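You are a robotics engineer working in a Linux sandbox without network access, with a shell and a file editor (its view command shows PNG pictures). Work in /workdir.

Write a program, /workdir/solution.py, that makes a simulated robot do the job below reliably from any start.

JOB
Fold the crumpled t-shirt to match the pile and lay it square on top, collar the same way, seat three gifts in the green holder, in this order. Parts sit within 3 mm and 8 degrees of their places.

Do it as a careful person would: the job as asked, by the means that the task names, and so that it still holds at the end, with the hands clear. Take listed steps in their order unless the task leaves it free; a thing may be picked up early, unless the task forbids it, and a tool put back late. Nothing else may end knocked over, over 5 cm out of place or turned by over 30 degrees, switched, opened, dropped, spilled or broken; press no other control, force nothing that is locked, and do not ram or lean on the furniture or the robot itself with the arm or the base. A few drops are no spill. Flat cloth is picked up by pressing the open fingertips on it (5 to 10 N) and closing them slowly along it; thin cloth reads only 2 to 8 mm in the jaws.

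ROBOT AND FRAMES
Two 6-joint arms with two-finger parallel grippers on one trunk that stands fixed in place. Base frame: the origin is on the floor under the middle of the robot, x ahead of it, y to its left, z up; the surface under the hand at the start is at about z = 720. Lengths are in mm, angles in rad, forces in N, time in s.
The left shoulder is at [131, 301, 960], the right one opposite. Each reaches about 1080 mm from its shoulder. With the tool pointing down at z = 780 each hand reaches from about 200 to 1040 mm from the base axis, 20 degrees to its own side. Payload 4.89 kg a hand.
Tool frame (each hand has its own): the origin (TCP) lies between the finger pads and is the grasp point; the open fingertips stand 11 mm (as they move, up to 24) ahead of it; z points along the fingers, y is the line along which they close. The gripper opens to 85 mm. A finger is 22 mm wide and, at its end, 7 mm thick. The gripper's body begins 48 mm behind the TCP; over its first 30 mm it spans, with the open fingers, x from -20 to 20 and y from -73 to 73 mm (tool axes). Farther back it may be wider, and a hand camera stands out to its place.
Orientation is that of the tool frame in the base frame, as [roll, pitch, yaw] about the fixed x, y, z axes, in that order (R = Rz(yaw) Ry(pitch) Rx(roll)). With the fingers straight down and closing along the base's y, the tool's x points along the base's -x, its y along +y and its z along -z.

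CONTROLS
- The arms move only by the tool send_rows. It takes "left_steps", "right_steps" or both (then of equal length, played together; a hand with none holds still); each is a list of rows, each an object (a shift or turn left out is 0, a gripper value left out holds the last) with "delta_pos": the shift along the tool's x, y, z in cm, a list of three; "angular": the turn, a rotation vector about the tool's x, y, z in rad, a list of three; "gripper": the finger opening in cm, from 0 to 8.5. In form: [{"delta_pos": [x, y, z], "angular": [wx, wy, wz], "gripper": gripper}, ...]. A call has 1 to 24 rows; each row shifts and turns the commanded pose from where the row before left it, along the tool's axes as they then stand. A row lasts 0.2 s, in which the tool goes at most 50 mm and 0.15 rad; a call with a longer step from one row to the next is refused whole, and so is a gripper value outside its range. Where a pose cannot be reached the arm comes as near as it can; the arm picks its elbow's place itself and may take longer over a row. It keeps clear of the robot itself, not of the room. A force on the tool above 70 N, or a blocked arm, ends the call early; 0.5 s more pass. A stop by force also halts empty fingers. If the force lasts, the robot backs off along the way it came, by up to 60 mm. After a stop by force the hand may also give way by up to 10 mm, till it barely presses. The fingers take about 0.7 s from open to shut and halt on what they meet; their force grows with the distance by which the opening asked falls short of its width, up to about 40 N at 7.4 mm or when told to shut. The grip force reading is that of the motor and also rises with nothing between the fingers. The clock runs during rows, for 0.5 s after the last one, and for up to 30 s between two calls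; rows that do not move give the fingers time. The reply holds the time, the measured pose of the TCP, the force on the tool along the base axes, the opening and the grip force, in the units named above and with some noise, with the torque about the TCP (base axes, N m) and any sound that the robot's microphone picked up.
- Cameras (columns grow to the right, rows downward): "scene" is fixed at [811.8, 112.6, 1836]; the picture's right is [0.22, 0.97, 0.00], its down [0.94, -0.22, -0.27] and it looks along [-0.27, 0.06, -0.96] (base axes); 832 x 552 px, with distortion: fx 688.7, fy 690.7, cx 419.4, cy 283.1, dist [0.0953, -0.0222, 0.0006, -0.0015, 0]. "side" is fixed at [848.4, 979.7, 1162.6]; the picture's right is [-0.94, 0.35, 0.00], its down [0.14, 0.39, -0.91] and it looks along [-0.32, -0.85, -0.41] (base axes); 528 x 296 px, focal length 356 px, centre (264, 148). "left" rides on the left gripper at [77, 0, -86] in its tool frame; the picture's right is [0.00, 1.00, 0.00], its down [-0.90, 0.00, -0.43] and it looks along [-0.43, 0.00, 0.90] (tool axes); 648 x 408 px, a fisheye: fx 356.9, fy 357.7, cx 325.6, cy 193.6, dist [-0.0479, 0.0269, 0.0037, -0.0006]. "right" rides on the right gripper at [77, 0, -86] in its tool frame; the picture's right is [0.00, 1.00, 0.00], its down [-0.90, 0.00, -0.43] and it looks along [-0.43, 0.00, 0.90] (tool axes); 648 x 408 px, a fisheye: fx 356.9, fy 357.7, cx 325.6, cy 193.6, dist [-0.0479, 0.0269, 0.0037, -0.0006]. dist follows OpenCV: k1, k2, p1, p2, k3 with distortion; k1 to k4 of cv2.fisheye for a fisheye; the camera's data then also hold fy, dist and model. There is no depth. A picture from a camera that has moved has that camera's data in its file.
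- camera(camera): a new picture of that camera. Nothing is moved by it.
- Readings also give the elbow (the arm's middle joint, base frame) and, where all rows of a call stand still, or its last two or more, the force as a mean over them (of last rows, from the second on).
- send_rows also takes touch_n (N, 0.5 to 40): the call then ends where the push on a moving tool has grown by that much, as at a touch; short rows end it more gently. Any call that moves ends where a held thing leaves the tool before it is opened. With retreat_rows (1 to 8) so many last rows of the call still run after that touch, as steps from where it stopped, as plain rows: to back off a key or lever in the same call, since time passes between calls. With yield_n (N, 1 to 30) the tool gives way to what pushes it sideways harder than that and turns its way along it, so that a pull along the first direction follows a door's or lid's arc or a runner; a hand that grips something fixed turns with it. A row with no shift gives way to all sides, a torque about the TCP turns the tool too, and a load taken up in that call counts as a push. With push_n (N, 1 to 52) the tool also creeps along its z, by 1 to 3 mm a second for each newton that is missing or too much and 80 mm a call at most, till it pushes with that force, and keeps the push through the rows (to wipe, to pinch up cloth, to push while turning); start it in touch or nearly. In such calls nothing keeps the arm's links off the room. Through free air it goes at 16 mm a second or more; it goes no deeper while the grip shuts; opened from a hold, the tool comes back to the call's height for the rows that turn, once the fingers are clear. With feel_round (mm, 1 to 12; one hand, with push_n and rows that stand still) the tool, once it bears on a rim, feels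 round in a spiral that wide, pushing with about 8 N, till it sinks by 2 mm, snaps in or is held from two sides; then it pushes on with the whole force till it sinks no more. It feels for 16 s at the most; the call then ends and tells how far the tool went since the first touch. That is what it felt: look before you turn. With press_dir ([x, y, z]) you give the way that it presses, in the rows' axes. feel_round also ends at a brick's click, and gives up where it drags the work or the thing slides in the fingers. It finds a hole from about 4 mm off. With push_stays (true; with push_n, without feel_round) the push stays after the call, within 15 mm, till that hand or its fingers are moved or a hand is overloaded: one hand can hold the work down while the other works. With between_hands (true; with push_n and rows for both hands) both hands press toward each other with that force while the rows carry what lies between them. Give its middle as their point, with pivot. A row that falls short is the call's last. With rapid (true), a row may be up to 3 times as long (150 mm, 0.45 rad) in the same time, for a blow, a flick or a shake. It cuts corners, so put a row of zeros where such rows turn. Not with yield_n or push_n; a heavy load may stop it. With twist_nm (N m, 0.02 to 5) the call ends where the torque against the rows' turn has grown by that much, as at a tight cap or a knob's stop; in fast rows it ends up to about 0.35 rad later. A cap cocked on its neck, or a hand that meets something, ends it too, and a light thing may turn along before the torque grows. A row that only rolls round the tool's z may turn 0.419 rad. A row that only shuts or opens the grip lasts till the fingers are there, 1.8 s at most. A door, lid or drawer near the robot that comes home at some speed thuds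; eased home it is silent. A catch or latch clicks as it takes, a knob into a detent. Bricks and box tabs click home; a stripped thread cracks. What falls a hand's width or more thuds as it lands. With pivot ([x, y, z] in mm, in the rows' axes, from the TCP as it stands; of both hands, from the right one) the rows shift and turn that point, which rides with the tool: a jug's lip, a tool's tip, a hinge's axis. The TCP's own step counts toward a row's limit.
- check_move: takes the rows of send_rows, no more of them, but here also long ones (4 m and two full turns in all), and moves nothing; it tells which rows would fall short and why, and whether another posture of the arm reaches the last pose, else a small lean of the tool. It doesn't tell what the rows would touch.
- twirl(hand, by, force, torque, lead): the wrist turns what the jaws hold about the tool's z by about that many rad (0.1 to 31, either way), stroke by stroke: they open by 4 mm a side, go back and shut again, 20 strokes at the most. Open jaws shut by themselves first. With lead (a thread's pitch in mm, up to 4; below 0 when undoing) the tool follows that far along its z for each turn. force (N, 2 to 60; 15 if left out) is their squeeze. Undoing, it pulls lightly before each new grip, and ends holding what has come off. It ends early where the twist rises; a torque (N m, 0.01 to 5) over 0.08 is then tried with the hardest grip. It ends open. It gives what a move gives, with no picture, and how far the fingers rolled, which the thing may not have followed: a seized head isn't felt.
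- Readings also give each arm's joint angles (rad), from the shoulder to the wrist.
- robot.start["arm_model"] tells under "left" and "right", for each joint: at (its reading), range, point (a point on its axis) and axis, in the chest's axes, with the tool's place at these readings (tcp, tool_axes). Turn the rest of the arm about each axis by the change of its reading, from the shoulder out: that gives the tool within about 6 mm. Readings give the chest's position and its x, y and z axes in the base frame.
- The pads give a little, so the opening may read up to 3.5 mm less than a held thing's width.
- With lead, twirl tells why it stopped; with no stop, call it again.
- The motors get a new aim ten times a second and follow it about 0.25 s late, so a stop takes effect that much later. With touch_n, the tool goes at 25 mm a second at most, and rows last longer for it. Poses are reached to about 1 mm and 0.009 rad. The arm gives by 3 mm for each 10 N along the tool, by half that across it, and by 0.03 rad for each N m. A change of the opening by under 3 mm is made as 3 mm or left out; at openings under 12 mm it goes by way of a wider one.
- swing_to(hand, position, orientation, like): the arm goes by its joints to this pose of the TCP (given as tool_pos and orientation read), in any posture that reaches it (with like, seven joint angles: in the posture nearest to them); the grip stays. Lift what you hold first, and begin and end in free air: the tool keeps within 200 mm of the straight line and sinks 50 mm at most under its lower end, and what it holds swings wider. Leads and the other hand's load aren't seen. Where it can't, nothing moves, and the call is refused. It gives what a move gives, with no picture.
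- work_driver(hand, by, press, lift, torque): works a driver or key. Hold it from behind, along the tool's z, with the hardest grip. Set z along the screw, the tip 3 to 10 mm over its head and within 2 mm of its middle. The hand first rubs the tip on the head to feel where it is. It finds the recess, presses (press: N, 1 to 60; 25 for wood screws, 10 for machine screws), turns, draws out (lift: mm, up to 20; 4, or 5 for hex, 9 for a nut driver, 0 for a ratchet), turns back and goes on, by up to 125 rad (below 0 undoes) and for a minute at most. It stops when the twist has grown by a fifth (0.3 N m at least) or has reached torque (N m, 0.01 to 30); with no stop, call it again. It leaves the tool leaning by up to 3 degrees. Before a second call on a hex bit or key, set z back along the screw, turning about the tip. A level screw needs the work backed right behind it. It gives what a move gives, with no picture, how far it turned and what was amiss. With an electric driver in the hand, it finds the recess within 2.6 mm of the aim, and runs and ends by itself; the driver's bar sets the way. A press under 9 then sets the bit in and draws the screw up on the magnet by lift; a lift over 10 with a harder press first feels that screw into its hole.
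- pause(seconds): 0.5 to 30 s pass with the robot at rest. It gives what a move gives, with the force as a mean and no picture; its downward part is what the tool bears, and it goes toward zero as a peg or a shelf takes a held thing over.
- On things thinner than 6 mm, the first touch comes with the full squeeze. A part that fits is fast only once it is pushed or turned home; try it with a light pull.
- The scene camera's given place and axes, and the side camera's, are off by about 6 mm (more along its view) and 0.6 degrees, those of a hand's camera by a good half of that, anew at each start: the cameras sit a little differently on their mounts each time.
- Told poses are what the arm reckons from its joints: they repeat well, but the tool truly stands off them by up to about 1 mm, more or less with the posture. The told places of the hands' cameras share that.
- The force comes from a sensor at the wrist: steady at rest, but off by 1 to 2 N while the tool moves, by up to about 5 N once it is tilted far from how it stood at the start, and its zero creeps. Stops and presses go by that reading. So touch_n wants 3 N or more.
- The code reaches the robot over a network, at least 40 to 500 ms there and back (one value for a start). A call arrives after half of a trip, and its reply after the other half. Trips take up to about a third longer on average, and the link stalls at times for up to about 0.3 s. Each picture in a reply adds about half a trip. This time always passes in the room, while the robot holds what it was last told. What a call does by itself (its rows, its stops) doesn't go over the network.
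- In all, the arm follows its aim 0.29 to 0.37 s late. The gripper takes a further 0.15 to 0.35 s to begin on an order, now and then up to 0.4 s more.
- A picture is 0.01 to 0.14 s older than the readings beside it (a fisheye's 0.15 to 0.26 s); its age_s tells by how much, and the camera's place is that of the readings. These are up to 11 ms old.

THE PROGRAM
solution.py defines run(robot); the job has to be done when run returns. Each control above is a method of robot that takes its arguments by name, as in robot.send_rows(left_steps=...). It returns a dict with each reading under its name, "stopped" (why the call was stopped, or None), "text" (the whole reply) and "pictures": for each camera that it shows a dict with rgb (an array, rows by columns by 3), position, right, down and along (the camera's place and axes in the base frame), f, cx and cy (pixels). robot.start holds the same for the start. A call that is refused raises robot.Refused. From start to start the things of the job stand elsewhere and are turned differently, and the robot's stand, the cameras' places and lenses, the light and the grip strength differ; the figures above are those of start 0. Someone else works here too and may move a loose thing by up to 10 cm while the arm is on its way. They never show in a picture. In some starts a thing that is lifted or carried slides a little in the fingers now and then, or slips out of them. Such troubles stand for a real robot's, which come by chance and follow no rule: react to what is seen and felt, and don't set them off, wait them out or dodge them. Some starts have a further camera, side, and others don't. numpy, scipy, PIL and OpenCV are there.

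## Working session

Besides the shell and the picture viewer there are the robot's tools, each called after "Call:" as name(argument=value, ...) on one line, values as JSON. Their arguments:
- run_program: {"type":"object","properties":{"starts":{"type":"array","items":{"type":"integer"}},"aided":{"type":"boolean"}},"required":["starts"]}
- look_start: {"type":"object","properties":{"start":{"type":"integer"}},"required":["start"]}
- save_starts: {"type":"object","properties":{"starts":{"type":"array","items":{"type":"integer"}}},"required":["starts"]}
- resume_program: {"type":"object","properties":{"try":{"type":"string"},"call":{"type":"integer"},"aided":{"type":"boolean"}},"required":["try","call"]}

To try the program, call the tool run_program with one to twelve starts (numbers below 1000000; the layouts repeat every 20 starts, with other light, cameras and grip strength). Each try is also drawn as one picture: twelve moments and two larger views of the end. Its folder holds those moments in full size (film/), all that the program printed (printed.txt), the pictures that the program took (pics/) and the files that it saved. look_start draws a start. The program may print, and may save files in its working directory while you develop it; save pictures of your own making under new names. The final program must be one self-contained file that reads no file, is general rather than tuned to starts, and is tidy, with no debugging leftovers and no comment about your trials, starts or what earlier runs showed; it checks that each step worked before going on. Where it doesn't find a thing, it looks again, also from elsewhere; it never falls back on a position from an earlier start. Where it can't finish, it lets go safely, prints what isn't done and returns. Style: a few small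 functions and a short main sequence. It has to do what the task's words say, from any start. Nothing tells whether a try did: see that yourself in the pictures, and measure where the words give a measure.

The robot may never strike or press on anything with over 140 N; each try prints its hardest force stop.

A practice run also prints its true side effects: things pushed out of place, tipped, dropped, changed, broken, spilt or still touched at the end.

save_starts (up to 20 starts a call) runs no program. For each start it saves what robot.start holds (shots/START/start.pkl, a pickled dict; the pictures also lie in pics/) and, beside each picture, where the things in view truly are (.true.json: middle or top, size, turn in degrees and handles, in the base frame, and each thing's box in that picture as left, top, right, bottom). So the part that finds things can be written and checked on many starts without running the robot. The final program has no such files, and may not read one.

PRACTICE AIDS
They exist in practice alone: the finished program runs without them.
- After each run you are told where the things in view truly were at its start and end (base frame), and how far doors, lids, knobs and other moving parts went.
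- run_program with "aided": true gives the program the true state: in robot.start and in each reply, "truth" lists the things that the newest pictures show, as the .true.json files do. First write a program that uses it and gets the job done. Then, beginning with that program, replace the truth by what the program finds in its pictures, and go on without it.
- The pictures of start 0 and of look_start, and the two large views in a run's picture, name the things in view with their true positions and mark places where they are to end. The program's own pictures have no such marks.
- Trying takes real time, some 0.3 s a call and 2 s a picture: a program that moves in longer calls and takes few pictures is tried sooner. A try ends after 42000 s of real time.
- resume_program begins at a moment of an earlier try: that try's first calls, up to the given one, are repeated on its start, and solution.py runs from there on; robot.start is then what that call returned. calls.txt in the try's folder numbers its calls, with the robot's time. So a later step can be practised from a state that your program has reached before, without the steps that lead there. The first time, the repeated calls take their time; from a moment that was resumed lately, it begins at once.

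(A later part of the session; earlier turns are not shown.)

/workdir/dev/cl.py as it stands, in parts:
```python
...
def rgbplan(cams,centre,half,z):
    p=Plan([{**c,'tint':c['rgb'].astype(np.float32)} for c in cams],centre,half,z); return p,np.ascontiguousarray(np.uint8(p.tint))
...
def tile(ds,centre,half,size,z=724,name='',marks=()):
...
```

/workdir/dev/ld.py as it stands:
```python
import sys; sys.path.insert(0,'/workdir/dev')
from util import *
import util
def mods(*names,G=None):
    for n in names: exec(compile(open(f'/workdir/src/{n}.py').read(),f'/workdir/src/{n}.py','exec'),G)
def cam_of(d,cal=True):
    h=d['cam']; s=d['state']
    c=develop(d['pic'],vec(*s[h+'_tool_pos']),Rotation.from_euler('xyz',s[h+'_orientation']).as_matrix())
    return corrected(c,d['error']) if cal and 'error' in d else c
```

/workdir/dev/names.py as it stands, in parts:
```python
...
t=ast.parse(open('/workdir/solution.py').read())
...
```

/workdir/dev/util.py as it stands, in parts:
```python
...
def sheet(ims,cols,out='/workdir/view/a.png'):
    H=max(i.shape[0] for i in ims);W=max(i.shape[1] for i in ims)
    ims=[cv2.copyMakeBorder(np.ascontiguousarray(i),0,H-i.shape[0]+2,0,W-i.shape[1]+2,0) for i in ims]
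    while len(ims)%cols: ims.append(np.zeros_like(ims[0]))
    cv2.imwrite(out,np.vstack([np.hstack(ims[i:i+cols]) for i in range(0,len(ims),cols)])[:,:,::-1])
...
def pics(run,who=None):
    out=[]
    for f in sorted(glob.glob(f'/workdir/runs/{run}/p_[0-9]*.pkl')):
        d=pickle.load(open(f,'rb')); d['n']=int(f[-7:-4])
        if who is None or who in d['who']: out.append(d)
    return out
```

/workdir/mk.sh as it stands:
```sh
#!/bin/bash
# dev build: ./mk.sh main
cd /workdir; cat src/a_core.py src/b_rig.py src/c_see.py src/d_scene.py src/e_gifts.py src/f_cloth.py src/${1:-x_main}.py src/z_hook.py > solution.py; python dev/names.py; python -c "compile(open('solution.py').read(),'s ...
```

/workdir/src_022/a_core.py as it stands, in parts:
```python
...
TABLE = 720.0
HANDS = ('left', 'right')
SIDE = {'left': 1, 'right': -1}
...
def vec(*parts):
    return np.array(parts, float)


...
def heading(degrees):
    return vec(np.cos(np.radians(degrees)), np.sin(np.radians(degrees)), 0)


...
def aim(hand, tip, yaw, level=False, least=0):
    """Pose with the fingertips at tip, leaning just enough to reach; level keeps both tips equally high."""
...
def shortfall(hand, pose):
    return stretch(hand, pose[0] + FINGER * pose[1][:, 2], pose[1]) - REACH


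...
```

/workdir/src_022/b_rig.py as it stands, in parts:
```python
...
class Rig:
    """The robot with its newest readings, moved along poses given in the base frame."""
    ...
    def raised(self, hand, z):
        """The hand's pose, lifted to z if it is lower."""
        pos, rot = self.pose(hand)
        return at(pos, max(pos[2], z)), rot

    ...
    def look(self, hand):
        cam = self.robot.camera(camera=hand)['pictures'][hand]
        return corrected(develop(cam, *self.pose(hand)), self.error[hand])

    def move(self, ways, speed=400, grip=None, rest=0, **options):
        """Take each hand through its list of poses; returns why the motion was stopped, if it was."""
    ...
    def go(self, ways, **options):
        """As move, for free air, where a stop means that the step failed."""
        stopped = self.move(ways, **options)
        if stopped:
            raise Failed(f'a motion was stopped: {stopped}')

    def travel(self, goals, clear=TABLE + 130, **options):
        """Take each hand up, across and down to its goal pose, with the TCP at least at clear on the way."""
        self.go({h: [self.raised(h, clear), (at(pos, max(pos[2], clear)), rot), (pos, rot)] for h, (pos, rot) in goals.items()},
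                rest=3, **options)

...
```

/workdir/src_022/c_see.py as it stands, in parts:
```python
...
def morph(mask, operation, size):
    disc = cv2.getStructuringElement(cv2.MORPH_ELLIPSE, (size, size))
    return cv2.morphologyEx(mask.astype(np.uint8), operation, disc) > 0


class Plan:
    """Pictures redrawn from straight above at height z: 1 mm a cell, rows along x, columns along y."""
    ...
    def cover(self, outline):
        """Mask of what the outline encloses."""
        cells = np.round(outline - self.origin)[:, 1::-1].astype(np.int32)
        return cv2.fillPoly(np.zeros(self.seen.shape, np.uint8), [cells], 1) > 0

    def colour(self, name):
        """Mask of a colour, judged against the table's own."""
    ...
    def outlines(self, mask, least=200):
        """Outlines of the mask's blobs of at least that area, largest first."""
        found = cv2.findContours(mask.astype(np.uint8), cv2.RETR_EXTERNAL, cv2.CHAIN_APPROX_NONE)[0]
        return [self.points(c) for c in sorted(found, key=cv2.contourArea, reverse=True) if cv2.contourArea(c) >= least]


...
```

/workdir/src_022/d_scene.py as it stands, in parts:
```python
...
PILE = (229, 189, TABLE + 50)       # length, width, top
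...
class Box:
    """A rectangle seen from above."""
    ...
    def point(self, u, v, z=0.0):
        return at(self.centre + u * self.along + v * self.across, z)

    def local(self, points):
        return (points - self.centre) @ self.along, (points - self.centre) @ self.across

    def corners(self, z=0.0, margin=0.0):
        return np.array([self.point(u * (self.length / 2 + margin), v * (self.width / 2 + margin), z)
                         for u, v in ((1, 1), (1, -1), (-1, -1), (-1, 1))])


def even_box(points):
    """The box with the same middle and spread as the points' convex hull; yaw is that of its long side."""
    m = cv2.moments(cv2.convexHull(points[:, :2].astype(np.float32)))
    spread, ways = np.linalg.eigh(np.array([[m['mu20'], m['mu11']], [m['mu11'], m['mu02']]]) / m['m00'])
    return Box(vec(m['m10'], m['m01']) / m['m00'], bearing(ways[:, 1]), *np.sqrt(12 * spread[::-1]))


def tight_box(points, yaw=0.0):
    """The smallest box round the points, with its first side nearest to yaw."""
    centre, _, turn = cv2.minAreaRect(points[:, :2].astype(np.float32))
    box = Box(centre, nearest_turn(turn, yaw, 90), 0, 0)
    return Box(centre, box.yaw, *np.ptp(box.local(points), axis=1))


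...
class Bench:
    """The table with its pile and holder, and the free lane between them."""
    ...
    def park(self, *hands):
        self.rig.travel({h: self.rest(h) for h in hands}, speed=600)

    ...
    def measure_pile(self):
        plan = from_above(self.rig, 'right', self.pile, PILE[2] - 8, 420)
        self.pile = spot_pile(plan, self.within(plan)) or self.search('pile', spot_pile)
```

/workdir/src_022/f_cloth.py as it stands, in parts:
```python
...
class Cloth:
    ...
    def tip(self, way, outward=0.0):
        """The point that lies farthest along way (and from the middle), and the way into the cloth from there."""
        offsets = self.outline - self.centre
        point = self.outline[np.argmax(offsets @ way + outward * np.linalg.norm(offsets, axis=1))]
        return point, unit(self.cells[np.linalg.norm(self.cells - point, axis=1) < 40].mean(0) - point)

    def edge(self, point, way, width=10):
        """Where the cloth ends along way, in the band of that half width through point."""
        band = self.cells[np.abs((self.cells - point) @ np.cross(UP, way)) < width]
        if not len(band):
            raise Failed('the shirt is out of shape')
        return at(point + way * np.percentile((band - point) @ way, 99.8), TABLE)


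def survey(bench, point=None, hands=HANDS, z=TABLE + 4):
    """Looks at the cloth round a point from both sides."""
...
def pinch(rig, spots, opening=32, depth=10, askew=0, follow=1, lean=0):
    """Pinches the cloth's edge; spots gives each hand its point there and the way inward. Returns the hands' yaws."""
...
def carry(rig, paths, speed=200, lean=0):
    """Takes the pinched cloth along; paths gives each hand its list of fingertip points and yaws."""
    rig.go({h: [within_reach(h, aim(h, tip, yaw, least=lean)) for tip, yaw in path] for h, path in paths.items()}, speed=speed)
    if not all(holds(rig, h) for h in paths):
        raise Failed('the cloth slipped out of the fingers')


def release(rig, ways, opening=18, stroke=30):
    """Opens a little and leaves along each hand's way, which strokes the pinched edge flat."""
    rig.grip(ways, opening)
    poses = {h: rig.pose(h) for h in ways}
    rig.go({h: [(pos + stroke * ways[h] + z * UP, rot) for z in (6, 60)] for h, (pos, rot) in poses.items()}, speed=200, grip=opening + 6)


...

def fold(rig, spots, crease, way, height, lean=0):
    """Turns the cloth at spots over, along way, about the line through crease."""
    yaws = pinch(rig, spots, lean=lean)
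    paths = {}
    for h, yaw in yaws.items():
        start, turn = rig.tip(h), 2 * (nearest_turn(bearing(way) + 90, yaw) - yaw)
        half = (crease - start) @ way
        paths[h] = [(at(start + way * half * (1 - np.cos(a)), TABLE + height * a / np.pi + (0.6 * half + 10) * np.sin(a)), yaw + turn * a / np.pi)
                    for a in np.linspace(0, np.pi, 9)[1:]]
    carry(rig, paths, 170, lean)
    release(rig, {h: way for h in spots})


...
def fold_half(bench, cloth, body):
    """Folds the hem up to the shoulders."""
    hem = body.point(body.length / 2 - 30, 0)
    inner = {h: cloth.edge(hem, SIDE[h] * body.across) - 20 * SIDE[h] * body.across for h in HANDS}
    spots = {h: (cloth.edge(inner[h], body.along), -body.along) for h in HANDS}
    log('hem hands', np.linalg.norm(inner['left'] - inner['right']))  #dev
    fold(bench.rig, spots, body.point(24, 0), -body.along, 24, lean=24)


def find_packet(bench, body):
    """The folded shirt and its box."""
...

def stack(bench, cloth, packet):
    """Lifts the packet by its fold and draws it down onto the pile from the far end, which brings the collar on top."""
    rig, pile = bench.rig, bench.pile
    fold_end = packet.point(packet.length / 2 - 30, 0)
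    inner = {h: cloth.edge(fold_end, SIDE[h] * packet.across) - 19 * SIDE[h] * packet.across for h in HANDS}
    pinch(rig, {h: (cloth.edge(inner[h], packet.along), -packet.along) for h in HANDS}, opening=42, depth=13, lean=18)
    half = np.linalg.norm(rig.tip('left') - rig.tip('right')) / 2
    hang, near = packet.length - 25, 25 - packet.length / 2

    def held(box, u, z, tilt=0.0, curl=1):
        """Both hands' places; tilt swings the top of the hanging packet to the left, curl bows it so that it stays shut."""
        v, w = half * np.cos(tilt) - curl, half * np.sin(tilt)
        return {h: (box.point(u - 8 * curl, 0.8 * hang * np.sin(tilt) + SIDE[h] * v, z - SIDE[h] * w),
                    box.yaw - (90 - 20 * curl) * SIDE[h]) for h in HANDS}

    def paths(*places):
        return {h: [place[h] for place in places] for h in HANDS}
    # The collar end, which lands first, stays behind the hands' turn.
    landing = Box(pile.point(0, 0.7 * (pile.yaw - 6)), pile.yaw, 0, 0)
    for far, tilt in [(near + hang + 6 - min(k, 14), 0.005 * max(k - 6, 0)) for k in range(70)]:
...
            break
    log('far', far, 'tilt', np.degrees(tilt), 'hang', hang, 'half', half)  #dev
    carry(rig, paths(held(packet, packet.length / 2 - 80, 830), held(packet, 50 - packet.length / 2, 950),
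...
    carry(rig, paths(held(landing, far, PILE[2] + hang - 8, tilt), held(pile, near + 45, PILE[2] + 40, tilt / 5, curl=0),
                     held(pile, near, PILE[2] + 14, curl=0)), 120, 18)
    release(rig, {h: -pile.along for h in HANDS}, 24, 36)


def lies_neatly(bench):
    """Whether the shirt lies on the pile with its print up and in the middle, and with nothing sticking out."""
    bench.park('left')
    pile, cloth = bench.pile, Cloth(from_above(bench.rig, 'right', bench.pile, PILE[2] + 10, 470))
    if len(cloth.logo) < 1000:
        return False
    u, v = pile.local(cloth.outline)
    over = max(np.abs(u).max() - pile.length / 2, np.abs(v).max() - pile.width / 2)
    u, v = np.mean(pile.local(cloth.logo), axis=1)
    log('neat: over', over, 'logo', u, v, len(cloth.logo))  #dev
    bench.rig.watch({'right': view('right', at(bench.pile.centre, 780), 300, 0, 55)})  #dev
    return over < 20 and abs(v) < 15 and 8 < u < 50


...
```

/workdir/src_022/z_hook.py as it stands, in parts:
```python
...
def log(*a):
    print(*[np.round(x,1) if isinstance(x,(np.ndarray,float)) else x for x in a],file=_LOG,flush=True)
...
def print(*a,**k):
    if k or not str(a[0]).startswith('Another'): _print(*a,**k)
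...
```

View /workdir/view/a.png

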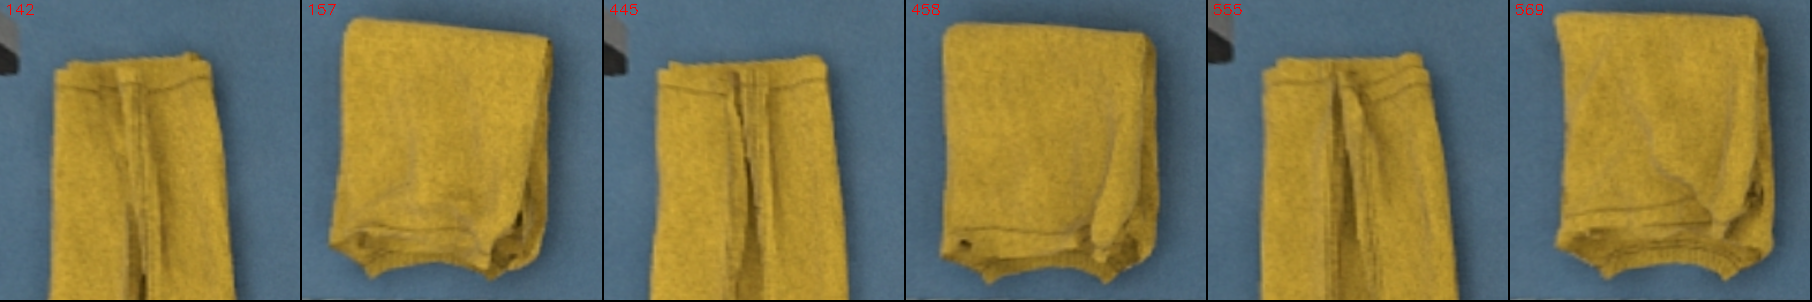

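```bash
cd /workdir && python - <<'E'
def sub(f,a,b):
    s=open(f).read(); assert s.count(a)==1,(f,a,s.count(a)); open(f,'w').write(s.replace(a,b))
f='src/f_cloth.py'
sub(f,"def fold(rig, spots, crease, way, height, lean=0):","def fold(rig, spots, crease, way, height, lean=0, depth=10):")
sub(f,"yaws = pinch(rig, spots, lean=lean)","yaws = pinch(rig, spots, depth=depth, lean=lean)")
sub(f,"-body.along, 24, lean=24)","-body.along, 24, lean=24, depth=18)")
sub(f,'"""Folds the hem up to the shoulders."""','"""Folds the hem up to the shoulders, with a bite deep enough to take the flaps along."""')
E
cat > src/x_half.py <<'E'


def note(bench,what,cam='right'):
    bench.rig.robot.camera(camera=cam); t=SPY.truth['yellow t-shirt']; p=bench.pile
    n=np.array(t['neck']); h=np.array(t['own_corners'][:2])
    log('NOTE',what,'neck',np.round(p.local(n)),n[2],'mid',np.round(p.local(np.array(t['centre']))),'hem v',np.round(p.local(h)[1]),'top',t['top_z'])

def stack_test(bench, cloth, packet):
    rig, pile = bench.rig, bench.pile
    fold_end = packet.point(packet.length / 2 - 30, 0)
    inner = {h: cloth.edge(fold_end, SIDE[h] * packet.across) - 19 * SIDE[h] * packet.across for h in HANDS}
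    pinch(rig, {h: (cloth.edge(inner[h], packet.along), -packet.along) for h in HANDS}, opening=42, depth=13, lean=18)
    half = np.linalg.norm(rig.tip('left') - rig.tip('right')) / 2
    hang, near = packet.length - 25, 25 - packet.length / 2
    def held(box, u, z, tilt=0.0, curl=1):
        v, w = half * np.cos(tilt) - curl, half * np.sin(tilt)
        return {h: (box.point(u - 8 * curl, 0.8 * hang * np.sin(tilt) + SIDE[h] * v, z - SIDE[h] * w),
                    box.yaw - (90 - 20 * curl) * SIDE[h]) for h in HANDS}
    def paths(*places):
        return {h: [place[h] for place in places] for h in HANDS}
    landing = Box(pile.point(0, 0.7 * (pile.yaw - 6)), pile.yaw, 0, 0)
    for far, tilt in [(near + hang + 6 - min(k, 14), 0.005 * max(k - 6, 0)) for k in range(70)]:
        if shortfall('left', aim('left', *held(landing, far, 980, tilt)['left'])) < 8:
            break
    log('far', far, 'tilt', np.degrees(tilt), 'hang', hang, 'half', half)
    carry(rig, paths(held(packet, packet.length / 2 - 80, 830), held(packet, 50 - packet.length / 2, 950),
                     held(packet, 50 - packet.length / 2, 1020), held(landing, far, PILE[2] + hang + 40, tilt)), 250, 18)
    for k in range(6): note(bench,f'hang{k}')
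    carry(rig, paths(held(landing, far, PILE[2] + hang - 8, tilt)),120,18); note(bench,'touch')
    carry(rig, paths(held(pile, near + 45, PILE[2] + 40, tilt / 5, curl=0)),120,18); note(bench,'mid')
    carry(rig, paths(held(pile, near, PILE[2] + 14, curl=0)), 120, 18); note(bench,'down')
    release(rig, {h: -pile.along for h in HANDS}, 24, 36); note(bench,'free')

def run(robot):
    bench=Bench(Rig(robot)); cloth=survey(bench); body=tight_box(cloth.outline,0)
    fold_half(bench,cloth,body); bench.park('left'); bench.measure_pile(); stack_test(bench,*find_packet(bench,body)); lies_neatly(bench)
E
./mk.sh x_half; sed -n 140,146p runs/023_start2000/calls.txt; grep -n 'tuck_in.*CAM right' runs/022_start508/log.txt runs/022_start513/log.txt runs/018_start499/log.txt| cut -c1-90
```

```text
undefined []
unused ['seat', 'do_shirt']
140 294.1 s send_rows
141 295.2 s send_rows
142 296.3 s send_rows
143 298.1 s send_rows
144 300.4 s send_rows
145 303.9 s send_rows
146 307.8 s send_rows
runs/022_start508/log.txt:111:#102 do_shirt/fold_and_stack/tuck_in/survey CAM right | 973 
runs/022_start508/log.txt:417:#370 do_shirt/fold_and_stack/tuck_in/survey CAM right | 962 
runs/022_start513/log.txt:111:#102 do_shirt/fold_and_stack/tuck_in/survey CAM right | 968 
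runs/018_start499/log.txt:96:#88 do_shirt/fold_and_stack/tuck_in/survey CAM right | 967 -9
```

Call:
resume_program(try="023_start2000", call=143, aided=true)

```text
start 2000: the program ran to its end; ended at 349 s after 32 calls; force stops 0; side effects: none; picture: runs/024_start2000/film.png
truly, at the start (base frame, mm): yellow t-shirt middle [757.0, 105.0, 742.0], its own corners (two of the hem, then the upper outer ends) [[706.0, 82.0, 723.0], [761.0, 111.0, 722.0], [790.0, 44.0, 721.0], [713.0, 221.0, 721.0]], the middle of its top edge [803.0, 141.0, 722.0], 22% lying open; toothbrush case middle [598.0, 380.0, 739.0], turned 86.0 degrees; toothpaste middle [723.0, 502.0, 742.0], turned 99.0 degrees; sticker roll middle [590.0, -321.0, 738.0], turned 52.0 degrees; gift board middle [740.0, 472.0, 724.0], turned -90.0 degrees; gift holder middle [820.0, 472.0, 735.0], turned -90.0 degrees
truly, at the end (base frame, mm): yellow t-shirt middle [807.0, -239.0, 791.0], its own corners (two of the hem, then the upper outer ends) [[894.0, -206.0, 777.0], [886.0, -336.0, 791.0], [885.0, -278.0, 775.0], [852.0, -221.0, 781.0]], the middle of its top edge [899.0, -243.0, 795.0], 22% lying open; toothbrush case middle [649.0, 456.0, 739.0], turned 90.0 degrees; toothpaste middle [723.0, 502.0, 742.0], turned 99.0 degrees; sticker roll middle [590.0, -321.0, 738.0], turned 52.0 degrees; folded yellow t-shirt middle [819.0, -237.0, 759.0], turned -89.0 degrees; folded yellow t-shirt middle [817.0, -233.0, 738.0], turned -91.0 degrees; gift holder middle [820.0, 472.0, 735.0], turned -90.0 degrees
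truly, parts that move: sliding glass door slides from 0 (shut) to 1150 (open) mm: 1150 at the start, 1150 to 1150 on the way, 1150 at the end
se Failed('the shirt was not found')
<run_path>.Failed: the shirt was not found
```

```bash
cd /workdir && grep camera runs/023_start2000/calls.txt | awk '{printf "%s ",$1}' | cut -c1-400; echo; ls runs/023_start2000/pics/*.png | xargs -n1 basename | awk -F_ '{printf "%s ",$1}' | cut -c1-400; echo; grep camera runs/022_start508/calls.txt | awk '{printf "%s ",$1}' | cut -c1-300; echo; grep CAM runs/022_start508/log.txt | awk '{printf "%s ",$1}' | cut -c1-300
```

```text
2 3 5 7 9 11 13 15 17 19 21 23 25 27 29 31 32 35 37 47 48 50 51 54 56 57 65 74 75 84 85 94 95 103 104 112 113 123 125 126 136 149 150 152 153 156 158 159 167 187 188 190 191 194 196 197 205 214 215 217 218 221 223 224 232 241 242 251 252 261 262 270 271 273 274 277 279 280 288 297 298 307 308 317 318 326 327 329 330 333 335 336 344 353 354 363 364 373 374 382 383 391 392 402 404 405 419 432 433 43

000 000 000 000 002 003 006 008 011 013 016 018 021 023 026 028 031 033 036 038 039 043 046 059 060 063 064 068 070 071 083 095 096 108 109 120 121 131 132 142 143 154 157 158 169 184 185 188 189 192 194 195 204 227 228 230 231 234 236 237 246 256 257 259 260 263 265 266 275 285 286 296 297 307 308 316 317 319 320 324 326 327 335 345 346 356 357 367 368 376 377 379 380 383 385 386 395 404 405 415 

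2 3 5 7 9 11 13 15 17 19 21 23 25 27 29 32 42 43 45 46 54 63 64 73 74 83 84 92 93 101 102 111 113 114 124 126 139 140 142 143 151 160 161 170 171 180 181 190 191 199 200 202 203 211 220 221 223 224 232 241 242 251 252 260 261 263 264 272 281 282 291 292 301 302 310 311 313 314 322 331 332 341 342 35

#2 #3 #5 #7 #9 #11 #13 #15 #17 #19 #21 #23 #25 #27 #29 #32 #42 #43 #45 #46 #54 #63 #64 #73 #74 #83 #84 #92 #93 #101 #102 #111 #113 #114 #124 #126 #139 #140 #142 #143 #151 #160 #161 #170 #171 #180 #181 #190 #191 #199 #200 #202 #203 #211 #220 #221 #223 #224 #232 #241 #242 #251 #252 #260 #261 #263 #264
```

Call:
resume_program(try="023_start2000", call=113, aided=true)

```text
start 2000: the program ran to its end; ended at 343 s after 69 calls; force stops 0; side effects: none; picture: runs/025_start2000/film.png
truly, at the start (base frame, mm): yellow t-shirt middle [757.0, 105.0, 742.0], its own corners (two of the hem, then the upper outer ends) [[706.0, 82.0, 723.0], [761.0, 111.0, 722.0], [790.0, 44.0, 721.0], [713.0, 221.0, 721.0]], the middle of its top edge [803.0, 141.0, 722.0], 22% lying open; toothbrush case middle [598.0, 380.0, 739.0], turned 86.0 degrees; toothpaste middle [723.0, 502.0, 742.0], turned 99.0 degrees; sticker roll middle [590.0, -321.0, 738.0], turned 52.0 degrees; gift board middle [740.0, 472.0, 724.0], turned -90.0 degrees; gift holder middle [820.0, 472.0, 735.0], turned -90.0 degrees
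truly, at the end (base frame, mm): yellow t-shirt middle [805.0, -240.0, 784.0], its own corners (two of the hem, then the upper outer ends) [[852.0, -220.0, 775.0], [867.0, -301.0, 773.0], [868.0, -269.0, 780.0], [870.0, -198.0, 771.0]], the middle of its top edge [931.0, -246.0, 771.0], 28% lying open; toothbrush case middle [649.0, 456.0, 739.0], turned 90.0 degrees; toothpaste middle [723.0, 502.0, 742.0], turned 99.0 degrees; sticker roll middle [590.0, -321.0, 738.0], turned 52.0 degrees; t-shirt board middle [771.0, -234.0, 724.0], turned -90.0 degrees; folded yellow t-shirt middle [819.0, -237.0, 759.0], turned -89.0 degrees; folded yellow t-shirt middle [817.0, -233.0, 738.0], turned -91.0 degrees; gift board middle [740.0, 472.0, 724.0], turned -90.0 degrees; gift holder middle [820.0, 472.0, 735.0], turned -90.0 degrees
truly, parts that move: sliding glass door slides from 0 (shut) to 1150 (open) mm: 1150 at the start, 1150 to 1150 on the way, 1150 at the end
```

Call:
resume_program(try="022_start508", call=102, aided=true)

```text
start 508: the program ran to its end; ended at 345 s after 68 calls; force stops 0; side effects: none; picture: runs/026_start508/film.png
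truly, at the start (base frame, mm): yellow t-shirt middle [757.0, -45.0, 742.0], its own corners (two of the hem, then the upper outer ends) [[706.0, -68.0, 723.0], [761.0, -39.0, 722.0], [790.0, -106.0, 721.0], [713.0, 71.0, 721.0]], the middle of its top edge [802.0, -9.0, 722.0], 22% lying open; toothbrush case middle [573.0, 293.0, 736.0], turned -81.0 degrees; toothpaste middle [665.0, 330.0, 742.0], turned -109.0 degrees; sticker roll middle [605.0, -307.0, 741.0], turned 170.0 degrees; gift board middle [740.0, 322.0, 724.0], turned -90.0 degrees; gift holder middle [820.0, 322.0, 735.0], turned -90.0 degrees
truly, at the end (base frame, mm): yellow t-shirt middle [810.0, -350.0, 786.0], its own corners (two of the hem, then the upper outer ends) [[847.0, -305.0, 775.0], [883.0, -362.0, 774.0], [892.0, -404.0, 781.0], [855.0, -271.0, 771.0]], the middle of its top edge [926.0, -306.0, 771.0], 29% lying open; toothbrush case middle [925.0, 293.0, 731.0], turned -90.0 degrees; toothpaste middle [664.0, 310.0, 742.0], turned -104.0 degrees; sticker roll middle [605.0, -307.0, 741.0], turned 170.0 degrees; t-shirt board middle [779.0, -353.0, 724.0], turned -71.0 degrees; folded yellow t-shirt middle [826.0, -340.0, 759.0], turned -70.0 degrees; folded yellow t-shirt middle [823.0, -335.0, 738.0], turned -73.0 degrees; gift board middle [739.0, 307.0, 724.0], turned -84.0 degrees
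truly, parts that move: sliding glass door slides from 0 (shut) to 1150 (open) mm: 1150 at the start, 1150 to 1150 on the way, 1150 at the end
```

```bash
cd /workdir; for r in $(ls -d runs/* | tail -2); do echo $r; grep -h 'NOTE\|^far\|^neat\|^packet\|FAILED\|MISS\|find_packet.*CAM right' $r/log.txt | cut -c1-170; done
```

```text
runs/025_start2000
#45 find_packet/survey CAM right | 604 164 736 | 609 74 733 | 625 115 731 | 616 183 733 | n 565 129 722 o0.26 top767
packet [668.6 128.7   0. ] -2.0 232.5 185.5 0.9
far 122.3 tilt 0.0 hang 207.5 half 65.7
NOTE hang0 neck [142. -19.] 811.0 mid [120.  -5.] hem v [  7. -65.] top 1042.0
NOTE hang1 neck [144. -18.] 811.0 mid [120.  -5.] hem v [  8. -63.] top 1043.0
NOTE hang2 neck [144. -18.] 811.0 mid [120.  -5.] hem v [  8. -64.] top 1043.0
NOTE hang3 neck [144. -18.] 811.0 mid [120.  -5.] hem v [  8. -64.] top 1043.0
NOTE hang4 neck [144. -18.] 811.0 mid [120.  -5.] hem v [  8. -64.] top 1043.0
NOTE hang5 neck [144. -18.] 811.0 mid [120.  -5.] hem v [  8. -64.] top 1043.0
NOTE touch neck [145. -17.] 767.0 mid [120.  -4.] hem v [ 10. -64.] top 1000.0
NOTE mid neck [126. -14.] 737.0 mid [23. -4.] hem v [ 16. -68.] top 833.0
NOTE down neck [115. -13.] 771.0 mid [-10.  -3.] hem v [ 16. -66.] top 809.0
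NOTE free neck [116. -13.] 771.0 mid [-9. -3.] hem v [ 16. -66.] top 804.0
neat: over 13.1 logo 23.9 -7.6 2498
runs/026_start508
#44 find_packet/survey CAM right | 614 27 737 | 625 16 732 | 640 -36 732 | 613 79 733 | n 567 17 722 o0.26 top768
packet [673.1  20.1   0. ] -1.2 236.2 188.4 0.9
far 124.1 tilt 0.0 hang 211.2 half 67.7
NOTE hang0 neck [137.   8.] 816.0 mid [120.   9.] hem v [ 28. -18.] top 1056.0
NOTE hang1 neck [134.   9.] 815.0 mid [120.   9.] hem v [ 27. -18.] top 1056.0
NOTE hang2 neck [133.   9.] 815.0 mid [120.   9.] hem v [ 28. -19.] top 1056.0
NOTE hang3 neck [133.   9.] 815.0 mid [120.   9.] hem v [ 27. -19.] top 1056.0
NOTE hang4 neck [133.   9.] 815.0 mid [120.   9.] hem v [ 28. -19.] top 1056.0
NOTE hang5 neck [133.   9.] 815.0 mid [120.   9.] hem v [ 27. -19.] top 1056.0
NOTE touch neck [136.   9.] 772.0 mid [120.   9.] hem v [ 29. -18.] top 1014.0
NOTE mid neck [123.  -1.] 740.0 mid [18. -1.] hem v [ 32. -35.] top 840.0
NOTE down neck [106.  -1.] 771.0 mid [-16.  -2.] hem v [ 28. -38.] top 813.0
NOTE free neck [107.  -1.] 771.0 mid [-17.  -2.] hem v [ 27. -39.] top 810.0
neat: over 16.7 logo 20.1 -2.4 2370
```

```bash
cd /workdir && cat > dev/t1.py <<'E'
exec(open('/workdir/dev/cl.py').read())
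ims=[]
for run in ('025_start2000','026_start508'):
    ds=pics(run,'note')
    for k in (2,7,9): ims.append(cv2.resize(ds[k]['pic']['rgb'],None,fx=.8,fy=.8,interpolation=cv2.INTER_AREA))
    print(ds[2]['truth']['yellow t-shirt']['corners'],ds[2]['pic']['position'],ds[2]['state']['right_tool_pos'],ds[2]['state']['left_tool_pos'])
sheet(ims,3)
E
python dev/t1.py
```

```text
[[939.0, -328.0, 853.0], [956.0, -163.0, 953.0], [906.0, -162.0, 877.0], [887.0, -307.0, 864.0]] [ 875.3 -375.9 1111.6] [924.0, -299.5, 1039.4] [912.4, -163.4, 1035.3]
[[895.0, -350.0, 879.0], [977.0, -369.0, 874.0], [966.0, -231.0, 812.0], [891.0, -228.0, 926.0]] [ 921.9 -433.3 1120.4] [947.1, -354.4, 1039.6] [892.0, -220.2, 1038.5]
```

View /workdir/view/a.png

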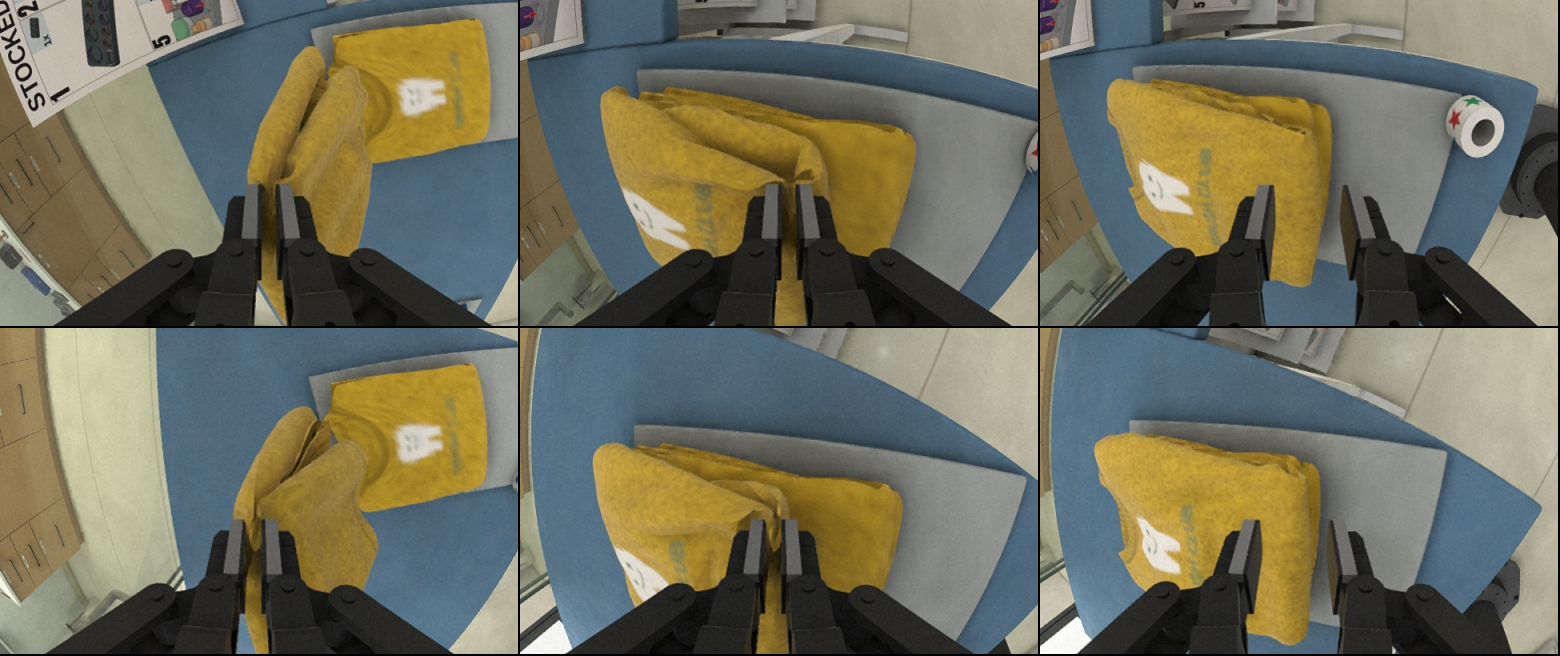

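```bash
cd /workdir && python - <<'E'
s=open('src/f_cloth.py').read()
a=s.index("def stack(");b=s.index("def lies_neatly")
new='''def drape(rig, box, half, places, speed):
    """Carries the packet by its fold; a place is along box, height, tilt of the hanging packet and how much it is bowed."""
    carry(rig, {h: [hold_on_fold(h, box, half, *place) for place in places] for h in HANDS}, speed, 18)


def hold_on_fold(hand, box, half, u, z, tilt=0.0, curl=1):
    """A hand's point and yaw; tilt swings the top of the hanging packet to the left, curl bows it so that it stays shut."""
    side = SIDE[hand]
    return (box.point(u - 8 * curl, 160 * np.sin(tilt) + side * (half * np.cos(tilt) - curl), z - side * half * np.sin(tilt)),
            box.yaw - (90 - 20 * curl) * side)


def lay_on_pile(bench, half, length, turn):
    """Draws the hanging packet down from the pile's far end, turned about its fold by that many degrees."""
    pile, top, hang, near = bench.pile, PILE[2], length - 25, 25 - length / 2
    goal = Box(pile.point(near, 0) - near * heading(pile.yaw + turn), pile.yaw + turn, 0, 0)
    for far, tilt in [(near + hang + 6 - min(k, 14), 0.005 * max(k - 6, 0)) for k in range(70)]:
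        if shortfall('left', aim('left', *hold_on_fold('left', goal, half, far, 980, tilt))) < 8:
            break
    log('far', far, 'tilt', np.degrees(tilt), 'hang', hang, 'half', half, 'turn', turn)  #dev
    drape(bench.rig, goal, half, [(far, top + hang + 40, tilt)], 250)
    drape(bench.rig, goal, half, [(far, top + hang - 8, tilt), (near + 45, top + 40, tilt / 5, 0), (near, top + 14, 0, 0)], 120)


def print_offset(bench):
    """How far the shirt's print lies to the left of the pile's middle, as both hands see it."""
    pile, seen = bench.pile, []
    for h in HANDS:
        plan = Plan([bench.rig.look(h)], pile.centre, 130, PILE[2] + 26)
        blobs = plan.outlines(plan.colour('pale') & plan.cover(Box(pile.point(30, 0), pile.yaw, 130, 140).corners()), 800)
        seen.append(pile.local(even_box(blobs[0]).centre) if blobs else None)
    log('NOTE print', [s and np.round(s) for s in seen])  #dev
    return np.mean(seen, axis=0)[1] if all(seen) else 0.0


def stack(bench, cloth, packet):
    """Lifts the packet by its fold and lays it on the pile, collar up; lays it anew where it comes down askew."""
    rig, pile, end = bench.rig, bench.pile, packet.length / 2
    inner = {h: cloth.edge(packet.point(end - 30, 0), SIDE[h] * packet.across) - 19 * SIDE[h] * packet.across for h in HANDS}
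    pinch(rig, {h: (cloth.edge(inner[h], packet.along), -packet.along) for h in HANDS}, opening=42, depth=13, lean=18)
    half, turn = np.linalg.norm(rig.tip('left') - rig.tip('right')) / 2, 0.0
    drape(rig, packet, half, [(end - 80, TABLE + 110), (50 - end, TABLE + 230), (50 - end, TABLE + 300)], 250)
    for number in range(3):
        if number:
            drape(rig, pile, half, [(80 - end, PILE[2] + 110), (end - 50, PILE[2] + 230)], 200)
        lay_on_pile(bench, half, packet.length, turn)
        offset = print_offset(bench)
        note(bench, 'down')  #dev
        turn = np.clip(turn - 0.4 * offset, -9, 9)
        if abs(offset) < LIMIT:
            break
    release(rig, {h: -pile.along for h in HANDS}, 24, 36)


'''
open('src/f_cloth.py','w').write(s[:a]+new+s[b:])
E
cat > src/x_half.py <<'E'


LIMIT=0
def note(bench,what):
    t=SPY.truth['yellow t-shirt']; p=bench.pile
    n=np.array(t['neck']); h=np.array(t['own_corners'][:2])
    log('NOTE',what,'neck',np.round(p.local(n)),n[2],'mid',np.round(p.local(np.array(t['centre']))),'hem v',np.round(p.local(h)[1]),'top',t['top_z'])

def run(robot):
    bench=Bench(Rig(robot)); cloth=survey(bench); body=tight_box(cloth.outline,0)
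    fold_half(bench,cloth,body); bench.park('left'); bench.measure_pile(); stack(bench,*find_packet(bench,body)); lies_neatly(bench); note(bench,'free')
E
./mk.sh x_half; grep -n 'tuck_in.*CAM right' runs/018_start494/log.txt runs/018_start491/log.txt runs/018_start486/log.txt| cut -c1-90
```

```text
undefined []
unused ['seat', 'do_shirt']
runs/018_start494/log.txt:86:#78 do_shirt/fold_and_stack/tuck_in/survey CAM right | 921 19
runs/018_start491/log.txt:96:#88 do_shirt/fold_and_stack/tuck_in/survey CAM right | 969 -6
runs/018_start486/log.txt:102:#94 do_shirt/fold_and_stack/tuck_in/survey CAM right | 969 1
```

Call:
resume_program(try="023_start2000", call=113, aided=true)

```text
start 2000: the program ran to its end; ended at 358 s after 70 calls; force stops 0; side effects: none; picture: runs/027_start2000/film.png
truly, at the start (base frame, mm): yellow t-shirt middle [757.0, 105.0, 742.0], its own corners (two of the hem, then the upper outer ends) [[706.0, 82.0, 723.0], [761.0, 111.0, 722.0], [790.0, 44.0, 721.0], [713.0, 221.0, 721.0]], the middle of its top edge [803.0, 141.0, 722.0], 22% lying open; toothbrush case middle [598.0, 380.0, 739.0], turned 86.0 degrees; toothpaste middle [723.0, 502.0, 742.0], turned 99.0 degrees; sticker roll middle [590.0, -321.0, 738.0], turned 52.0 degrees; gift board middle [740.0, 472.0, 724.0], turned -90.0 degrees; gift holder middle [820.0, 472.0, 735.0], turned -90.0 degrees
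truly, at the end (base frame, mm): yellow t-shirt middle [802.0, -232.0, 784.0], its own corners (two of the hem, then the upper outer ends) [[851.0, -202.0, 779.0], [869.0, -268.0, 777.0], [855.0, -234.0, 772.0], [870.0, -198.0, 774.0]], the middle of its top edge [923.0, -235.0, 771.0], 28% lying open; toothbrush case middle [649.0, 456.0, 739.0], turned 90.0 degrees; toothpaste middle [723.0, 502.0, 742.0], turned 99.0 degrees; sticker roll middle [590.0, -321.0, 738.0], turned 52.0 degrees; t-shirt board middle [771.0, -234.0, 724.0], turned -90.0 degrees; folded yellow t-shirt middle [818.0, -237.0, 759.0], turned -88.0 degrees; folded yellow t-shirt middle [817.0, -233.0, 738.0], turned -91.0 degrees; gift board middle [740.0, 472.0, 724.0], turned -90.0 degrees
truly, parts that move: sliding glass door slides from 0 (shut) to 1150 (open) mm: 1150 at the start, 1150 to 1150 on the way, 1150 at the end
```

Call:
resume_program(try="018_start499", call=88, aided=true)

```text
start 499: the program ran to its end; ended at 272 s after 69 calls; force stops 0; side effects: none; picture: runs/028_start499/film.png
truly, at the start (base frame, mm): yellow t-shirt middle [757.0, -95.0, 742.0], its own corners (two of the hem, then the upper outer ends) [[706.0, -118.0, 723.0], [761.0, -89.0, 722.0], [789.0, -156.0, 721.0], [713.0, 21.0, 721.0]], the middle of its top edge [802.0, -59.0, 722.0], 22% lying open; toothbrush case middle [596.0, 292.0, 739.0], turned -47.0 degrees; toothpaste middle [695.0, 272.0, 742.0], turned -90.0 degrees; sticker roll middle [642.0, -380.0, 741.0], turned 49.0 degrees; gift board middle [740.0, 272.0, 724.0], turned -90.0 degrees; gift holder middle [820.0, 272.0, 735.0], turned -90.0 degrees
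truly, at the end (base frame, mm): yellow t-shirt middle [842.0, -357.0, 784.0], its own corners (two of the hem, then the upper outer ends) [[896.0, -302.0, 775.0], [885.0, -410.0, 776.0], [906.0, -366.0, 772.0], [913.0, -371.0, 790.0]], the middle of its top edge [968.0, -329.0, 767.0], 31% lying open; toothbrush case middle [604.0, 283.0, 739.0], turned -45.0 degrees; toothpaste middle [703.0, 266.0, 742.0], turned -87.0 degrees; sticker roll middle [642.0, -380.0, 741.0], turned 49.0 degrees; t-shirt board middle [807.0, -362.0, 724.0], turned -80.0 degrees; folded yellow t-shirt middle [854.0, -356.0, 759.0], turned -79.0 degrees; folded yellow t-shirt middle [853.0, -347.0, 738.0], turned -81.0 degrees
truly, parts that move: sliding glass door slides from 0 (shut) to 1150 (open) mm: 1150 at the start, 1150 to 1150 on the way, 1150 at the end
```

```bash
cd /workdir; for r in $(ls -d runs/* | tail -2); do echo $r; grep -h 'NOTE\|^far\|^neat\|^packet\|FAILED\|MISS\|Error' $r/log.txt | cut -c1-170; done
```

```text
runs/027_start2000
packet [666.1 130.3   0. ] -1.0 229.8 186.7 0.9
far 120.9 tilt 0.0 hang 204.8 half 65.8 turn 0.0
NOTE print [array([-24., -44.]), array([-28.,  35.])]
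NOTE down neck [104. -14.] 771.0 mid [-13.  -2.] hem v [ 20. -89.] top 808.0
far 120.9 tilt 0.0 hang 204.8 half 65.8 turn 1.9
NOTE print [array([-23., -44.]), array([-28.,  33.])]
NOTE down neck [106.  -7.] 771.0 mid [-12.   2.] hem v [ 33. -53.] top 812.0
far 120.9 tilt 0.0 hang 204.8 half 65.8 turn 3.9
NOTE print [array([-23., -44.]), array([-29.,  33.])]
NOTE down neck [108.  -1.] 771.0 mid [-11.   5.] hem v [ 35. -33.] top 810.0
neat: over 17.4 logo 13.7 0.3 2522
NOTE free neck [109.  -2.] 771.0 mid [-12.   5.] hem v [ 34. -33.] top 810.0
runs/028_start499
packet [666.3 -25.2   0. ] 0.7 235.7 181.2 0.9
far 109.8 tilt 5.4 hang 210.7 half 65.8 turn 0.0
NOTE print [array([34., 14.]), None]
NOTE down neck [116.   1.] 770.0 mid [-12.   0.] hem v [ 38. -50.] top 811.0
far 109.8 tilt 5.4 hang 210.7 half 65.8 turn 0.0
NOTE print [array([36., 13.]), None]
NOTE down neck [119.   3.] 769.0 mid [-10.   1.] hem v [ 48. -54.] top 810.0
far 109.8 tilt 5.4 hang 210.7 half 65.8 turn 0.0
NOTE print [array([36., 15.]), None]
NOTE down neck [119.   1.] 768.0 mid [-9. -0.] hem v [ 43. -62.] top 810.0
neat: over 16.0 logo 31.6 1.6 2383
NOTE free neck [120.   1.] 767.0 mid [-9. -0.] hem v [ 43. -61.] top 808.0
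```

```bash
cd /workdir && cat > dev/t1.py <<'E'
exec(open('/workdir/dev/cl.py').read())
ims=[]
for run in sys.argv[1:]:
    ds=pics(run,'print_offset'); c=vec(*ds[0]['truth']['folded yellow t-shirt']['centre'])
    for d in ds[:2]:
        cam=cam_of(d); plan,im=rgbplan([cam],c,140,796); P=Plan([cam],c,140,796); im[morph(P.colour('pale'),cv2.MORPH_GRADIENT,3)]=(255,0,0); ims.append(np.ascontiguousarray(im[::-1,::-1]))
    d=[d for d in pics(run,'lies_neatly')]; ims.append(tile(d[:1],c,140,280,780)); ims.append(cv2.resize(d[1]['pic']['rgb'][:300,100:548][::-1,::-1],(418,280)))
sheet(ims,4)
E
python dev/t1.py 027_start2000 028_start499
```

```text
(no output)
```

View /workdir/view/a.png

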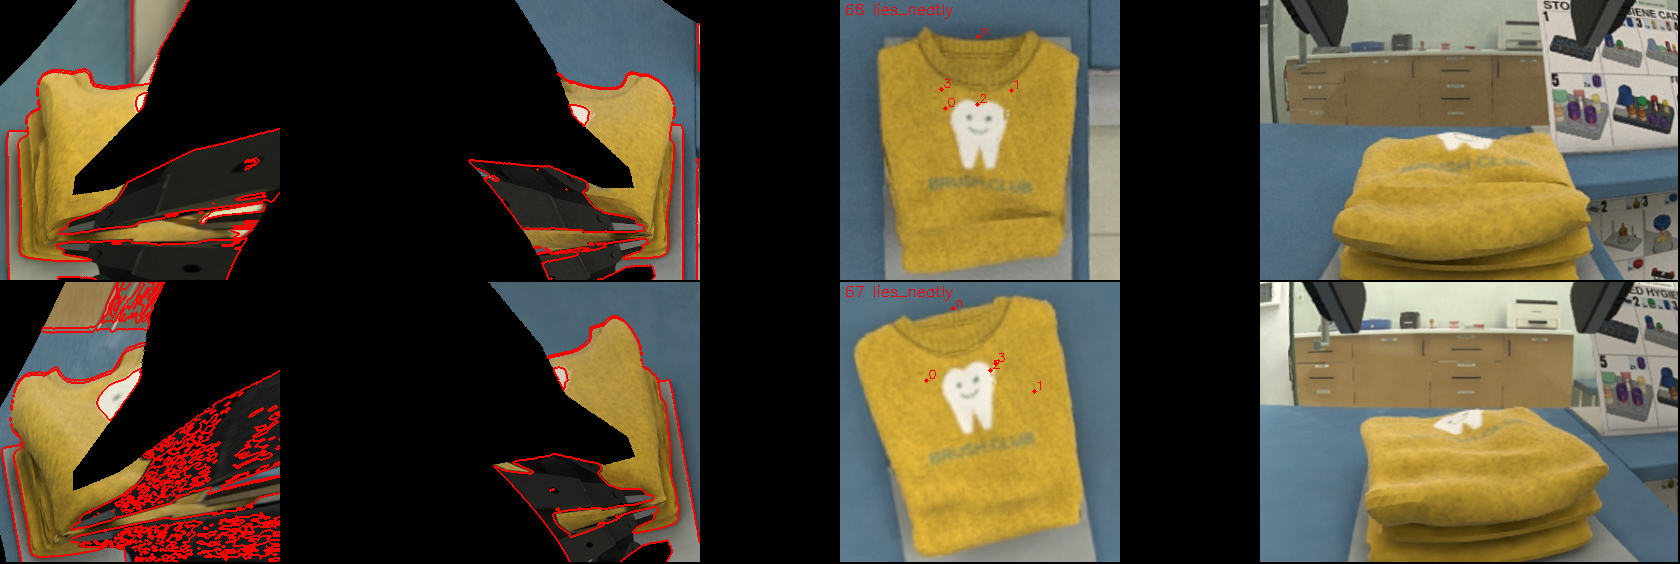

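```bash
cd /workdir && tail -2 runs/027_start2000/calls.txt; cat > src/x_pat.py <<'E'


LIMIT=0
def note(bench,what):
    lies_neatly(bench)
    t=SPY.truth['yellow t-shirt']; p=bench.pile
    n=np.array(t['neck']); h=np.array(t['own_corners'][:2])
    log('NOTE',what,'neck',np.round(p.local(n)),n[2],'mid',np.round(p.local(np.array(t['centre']))),t['centre'][2],'top',t['top_z'])

def run(robot):
    rig=Rig(robot); bench=Bench.__new__(Bench); bench.rig=rig; bench.front=530; pile=bench.pile=Box(vec(817,-236),1.2,220,181)
    note(bench,'before')
    P=lambda u,v,z,yaw=0: aim('right',pile.point(u,v,z),pile.yaw+yaw)
    for u,v in ((-70,0),(-95,0)):
        rig.travel({'right':P(u,v,825)},clear=860,grip=70)
        rig.move({'right':[P(u,v,760)]},speed=25,touch_n=10); log('NOTE pressed',rig.tip('right'))
    rig.go({'right':[rig.raised('right',880)]})
    note(bench,'pat')
    rig.travel({'right':P(-75,0,825)},clear=860,grip=70)
    rig.move({'right':[P(-75,0,760)]},speed=25,touch_n=3); z=rig.tip('right')[2]; log('NOTE pressed',rig.tip('right'))
    rig.move({'right':[P(-75,0,z+3),P(-63,0,z+3)]},speed=25); log('NOTE',rig.state['right_ft_force'])
    rig.go({'right':[rig.raised('right',880)]})
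    note(bench,'stroke')
E
./mk.sh x_pat
```

```text
182 357.7 s send_rows
183 358.0 s camera
undefined []
unused ['seat', 'do_shirt']
```

Call:
resume_program(try="027_start2000", call=183, aided=true)

```text
start 2000: the program ran to its end; ended at 411 s after 24 calls; force stops 0; side effects: none; picture: runs/029_start2000/film.png
truly, at the start (base frame, mm): yellow t-shirt middle [757.0, 105.0, 742.0], its own corners (two of the hem, then the upper outer ends) [[706.0, 82.0, 723.0], [761.0, 111.0, 722.0], [790.0, 44.0, 721.0], [713.0, 221.0, 721.0]], the middle of its top edge [803.0, 141.0, 722.0], 22% lying open; toothbrush case middle [598.0, 380.0, 739.0], turned 86.0 degrees; toothpaste middle [723.0, 502.0, 742.0], turned 99.0 degrees; sticker roll middle [590.0, -321.0, 738.0], turned 52.0 degrees; gift board middle [740.0, 472.0, 724.0], turned -90.0 degrees; gift holder middle [820.0, 472.0, 735.0], turned -90.0 degrees
truly, at the end (base frame, mm): yellow t-shirt middle [803.0, -232.0, 783.0], its own corners (two of the hem, then the upper outer ends) [[852.0, -202.0, 779.0], [869.0, -268.0, 777.0], [855.0, -234.0, 772.0], [870.0, -198.0, 773.0]], the middle of its top edge [923.0, -235.0, 771.0], 29% lying open; toothbrush case middle [649.0, 456.0, 739.0], turned 90.0 degrees; toothpaste middle [723.0, 502.0, 742.0], turned 99.0 degrees; sticker roll middle [590.0, -321.0, 738.0], turned 52.0 degrees; t-shirt board middle [771.0, -234.0, 724.0], turned -90.0 degrees; folded yellow t-shirt middle [818.0, -237.0, 759.0], turned -88.0 degrees; folded yellow t-shirt middle [817.0, -233.0, 738.0], turned -91.0 degrees; gift board middle [740.0, 472.0, 724.0], turned -90.0 degrees
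truly, parts that move: sliding glass door slides from 0 (shut) to 1150 (open) mm: 1150 at the start, 1150 to 1150 on the way, 1150 at the end
```

```bash
cd /workdir; r=$(ls runs | tail -1); grep -h 'NOTE\|^neat\|FAILED\|MISS\|Error' runs/$r/log.txt | cut -c1-170; cat > dev/t2.py <<'E'
exec(open('/workdir/dev/cl.py').read())
ims=[]
for run in sys.argv[1:]:
    ds=pics(run,'lies_neatly'); c=vec(*ds[0]['truth']['yellow t-shirt']['centre'])+10*X
    for a,b in zip(ds[::2],ds[1::2]): ims.append(np.vstack([tile([a],c,140,300,780),cv2.resize(b['pic']['rgb'][20:170,174:474][::-1,::-1],(300,150))]))
sheet(ims,6)
E
python dev/t2.py $r 025_start2000 026_start508
```

```text
neat: over 24.1 logo 7.7 -4.7 2593
NOTE before neck [106.  -1.] 771.0 mid [-15.   4.] 784.0 top 810.0
NOTE pressed [ 748.1 -237.3  770.4]
NOTE pressed [ 722.3 -238.   770.2]
neat: over 25.4 logo 8.1 -4.3 2577
NOTE pat neck [106.  -1.] 771.0 mid [-15.   4.] 783.0 top 807.0
NOTE pressed [ 742.8 -237.1  771.1]
NOTE [-0.8, 0.0, 0.7]
neat: over 25.3 logo 8.6 -4.0 2569
NOTE stroke neck [106.  -1.] 771.0 mid [-14.   4.] 783.0 top 809.0
```

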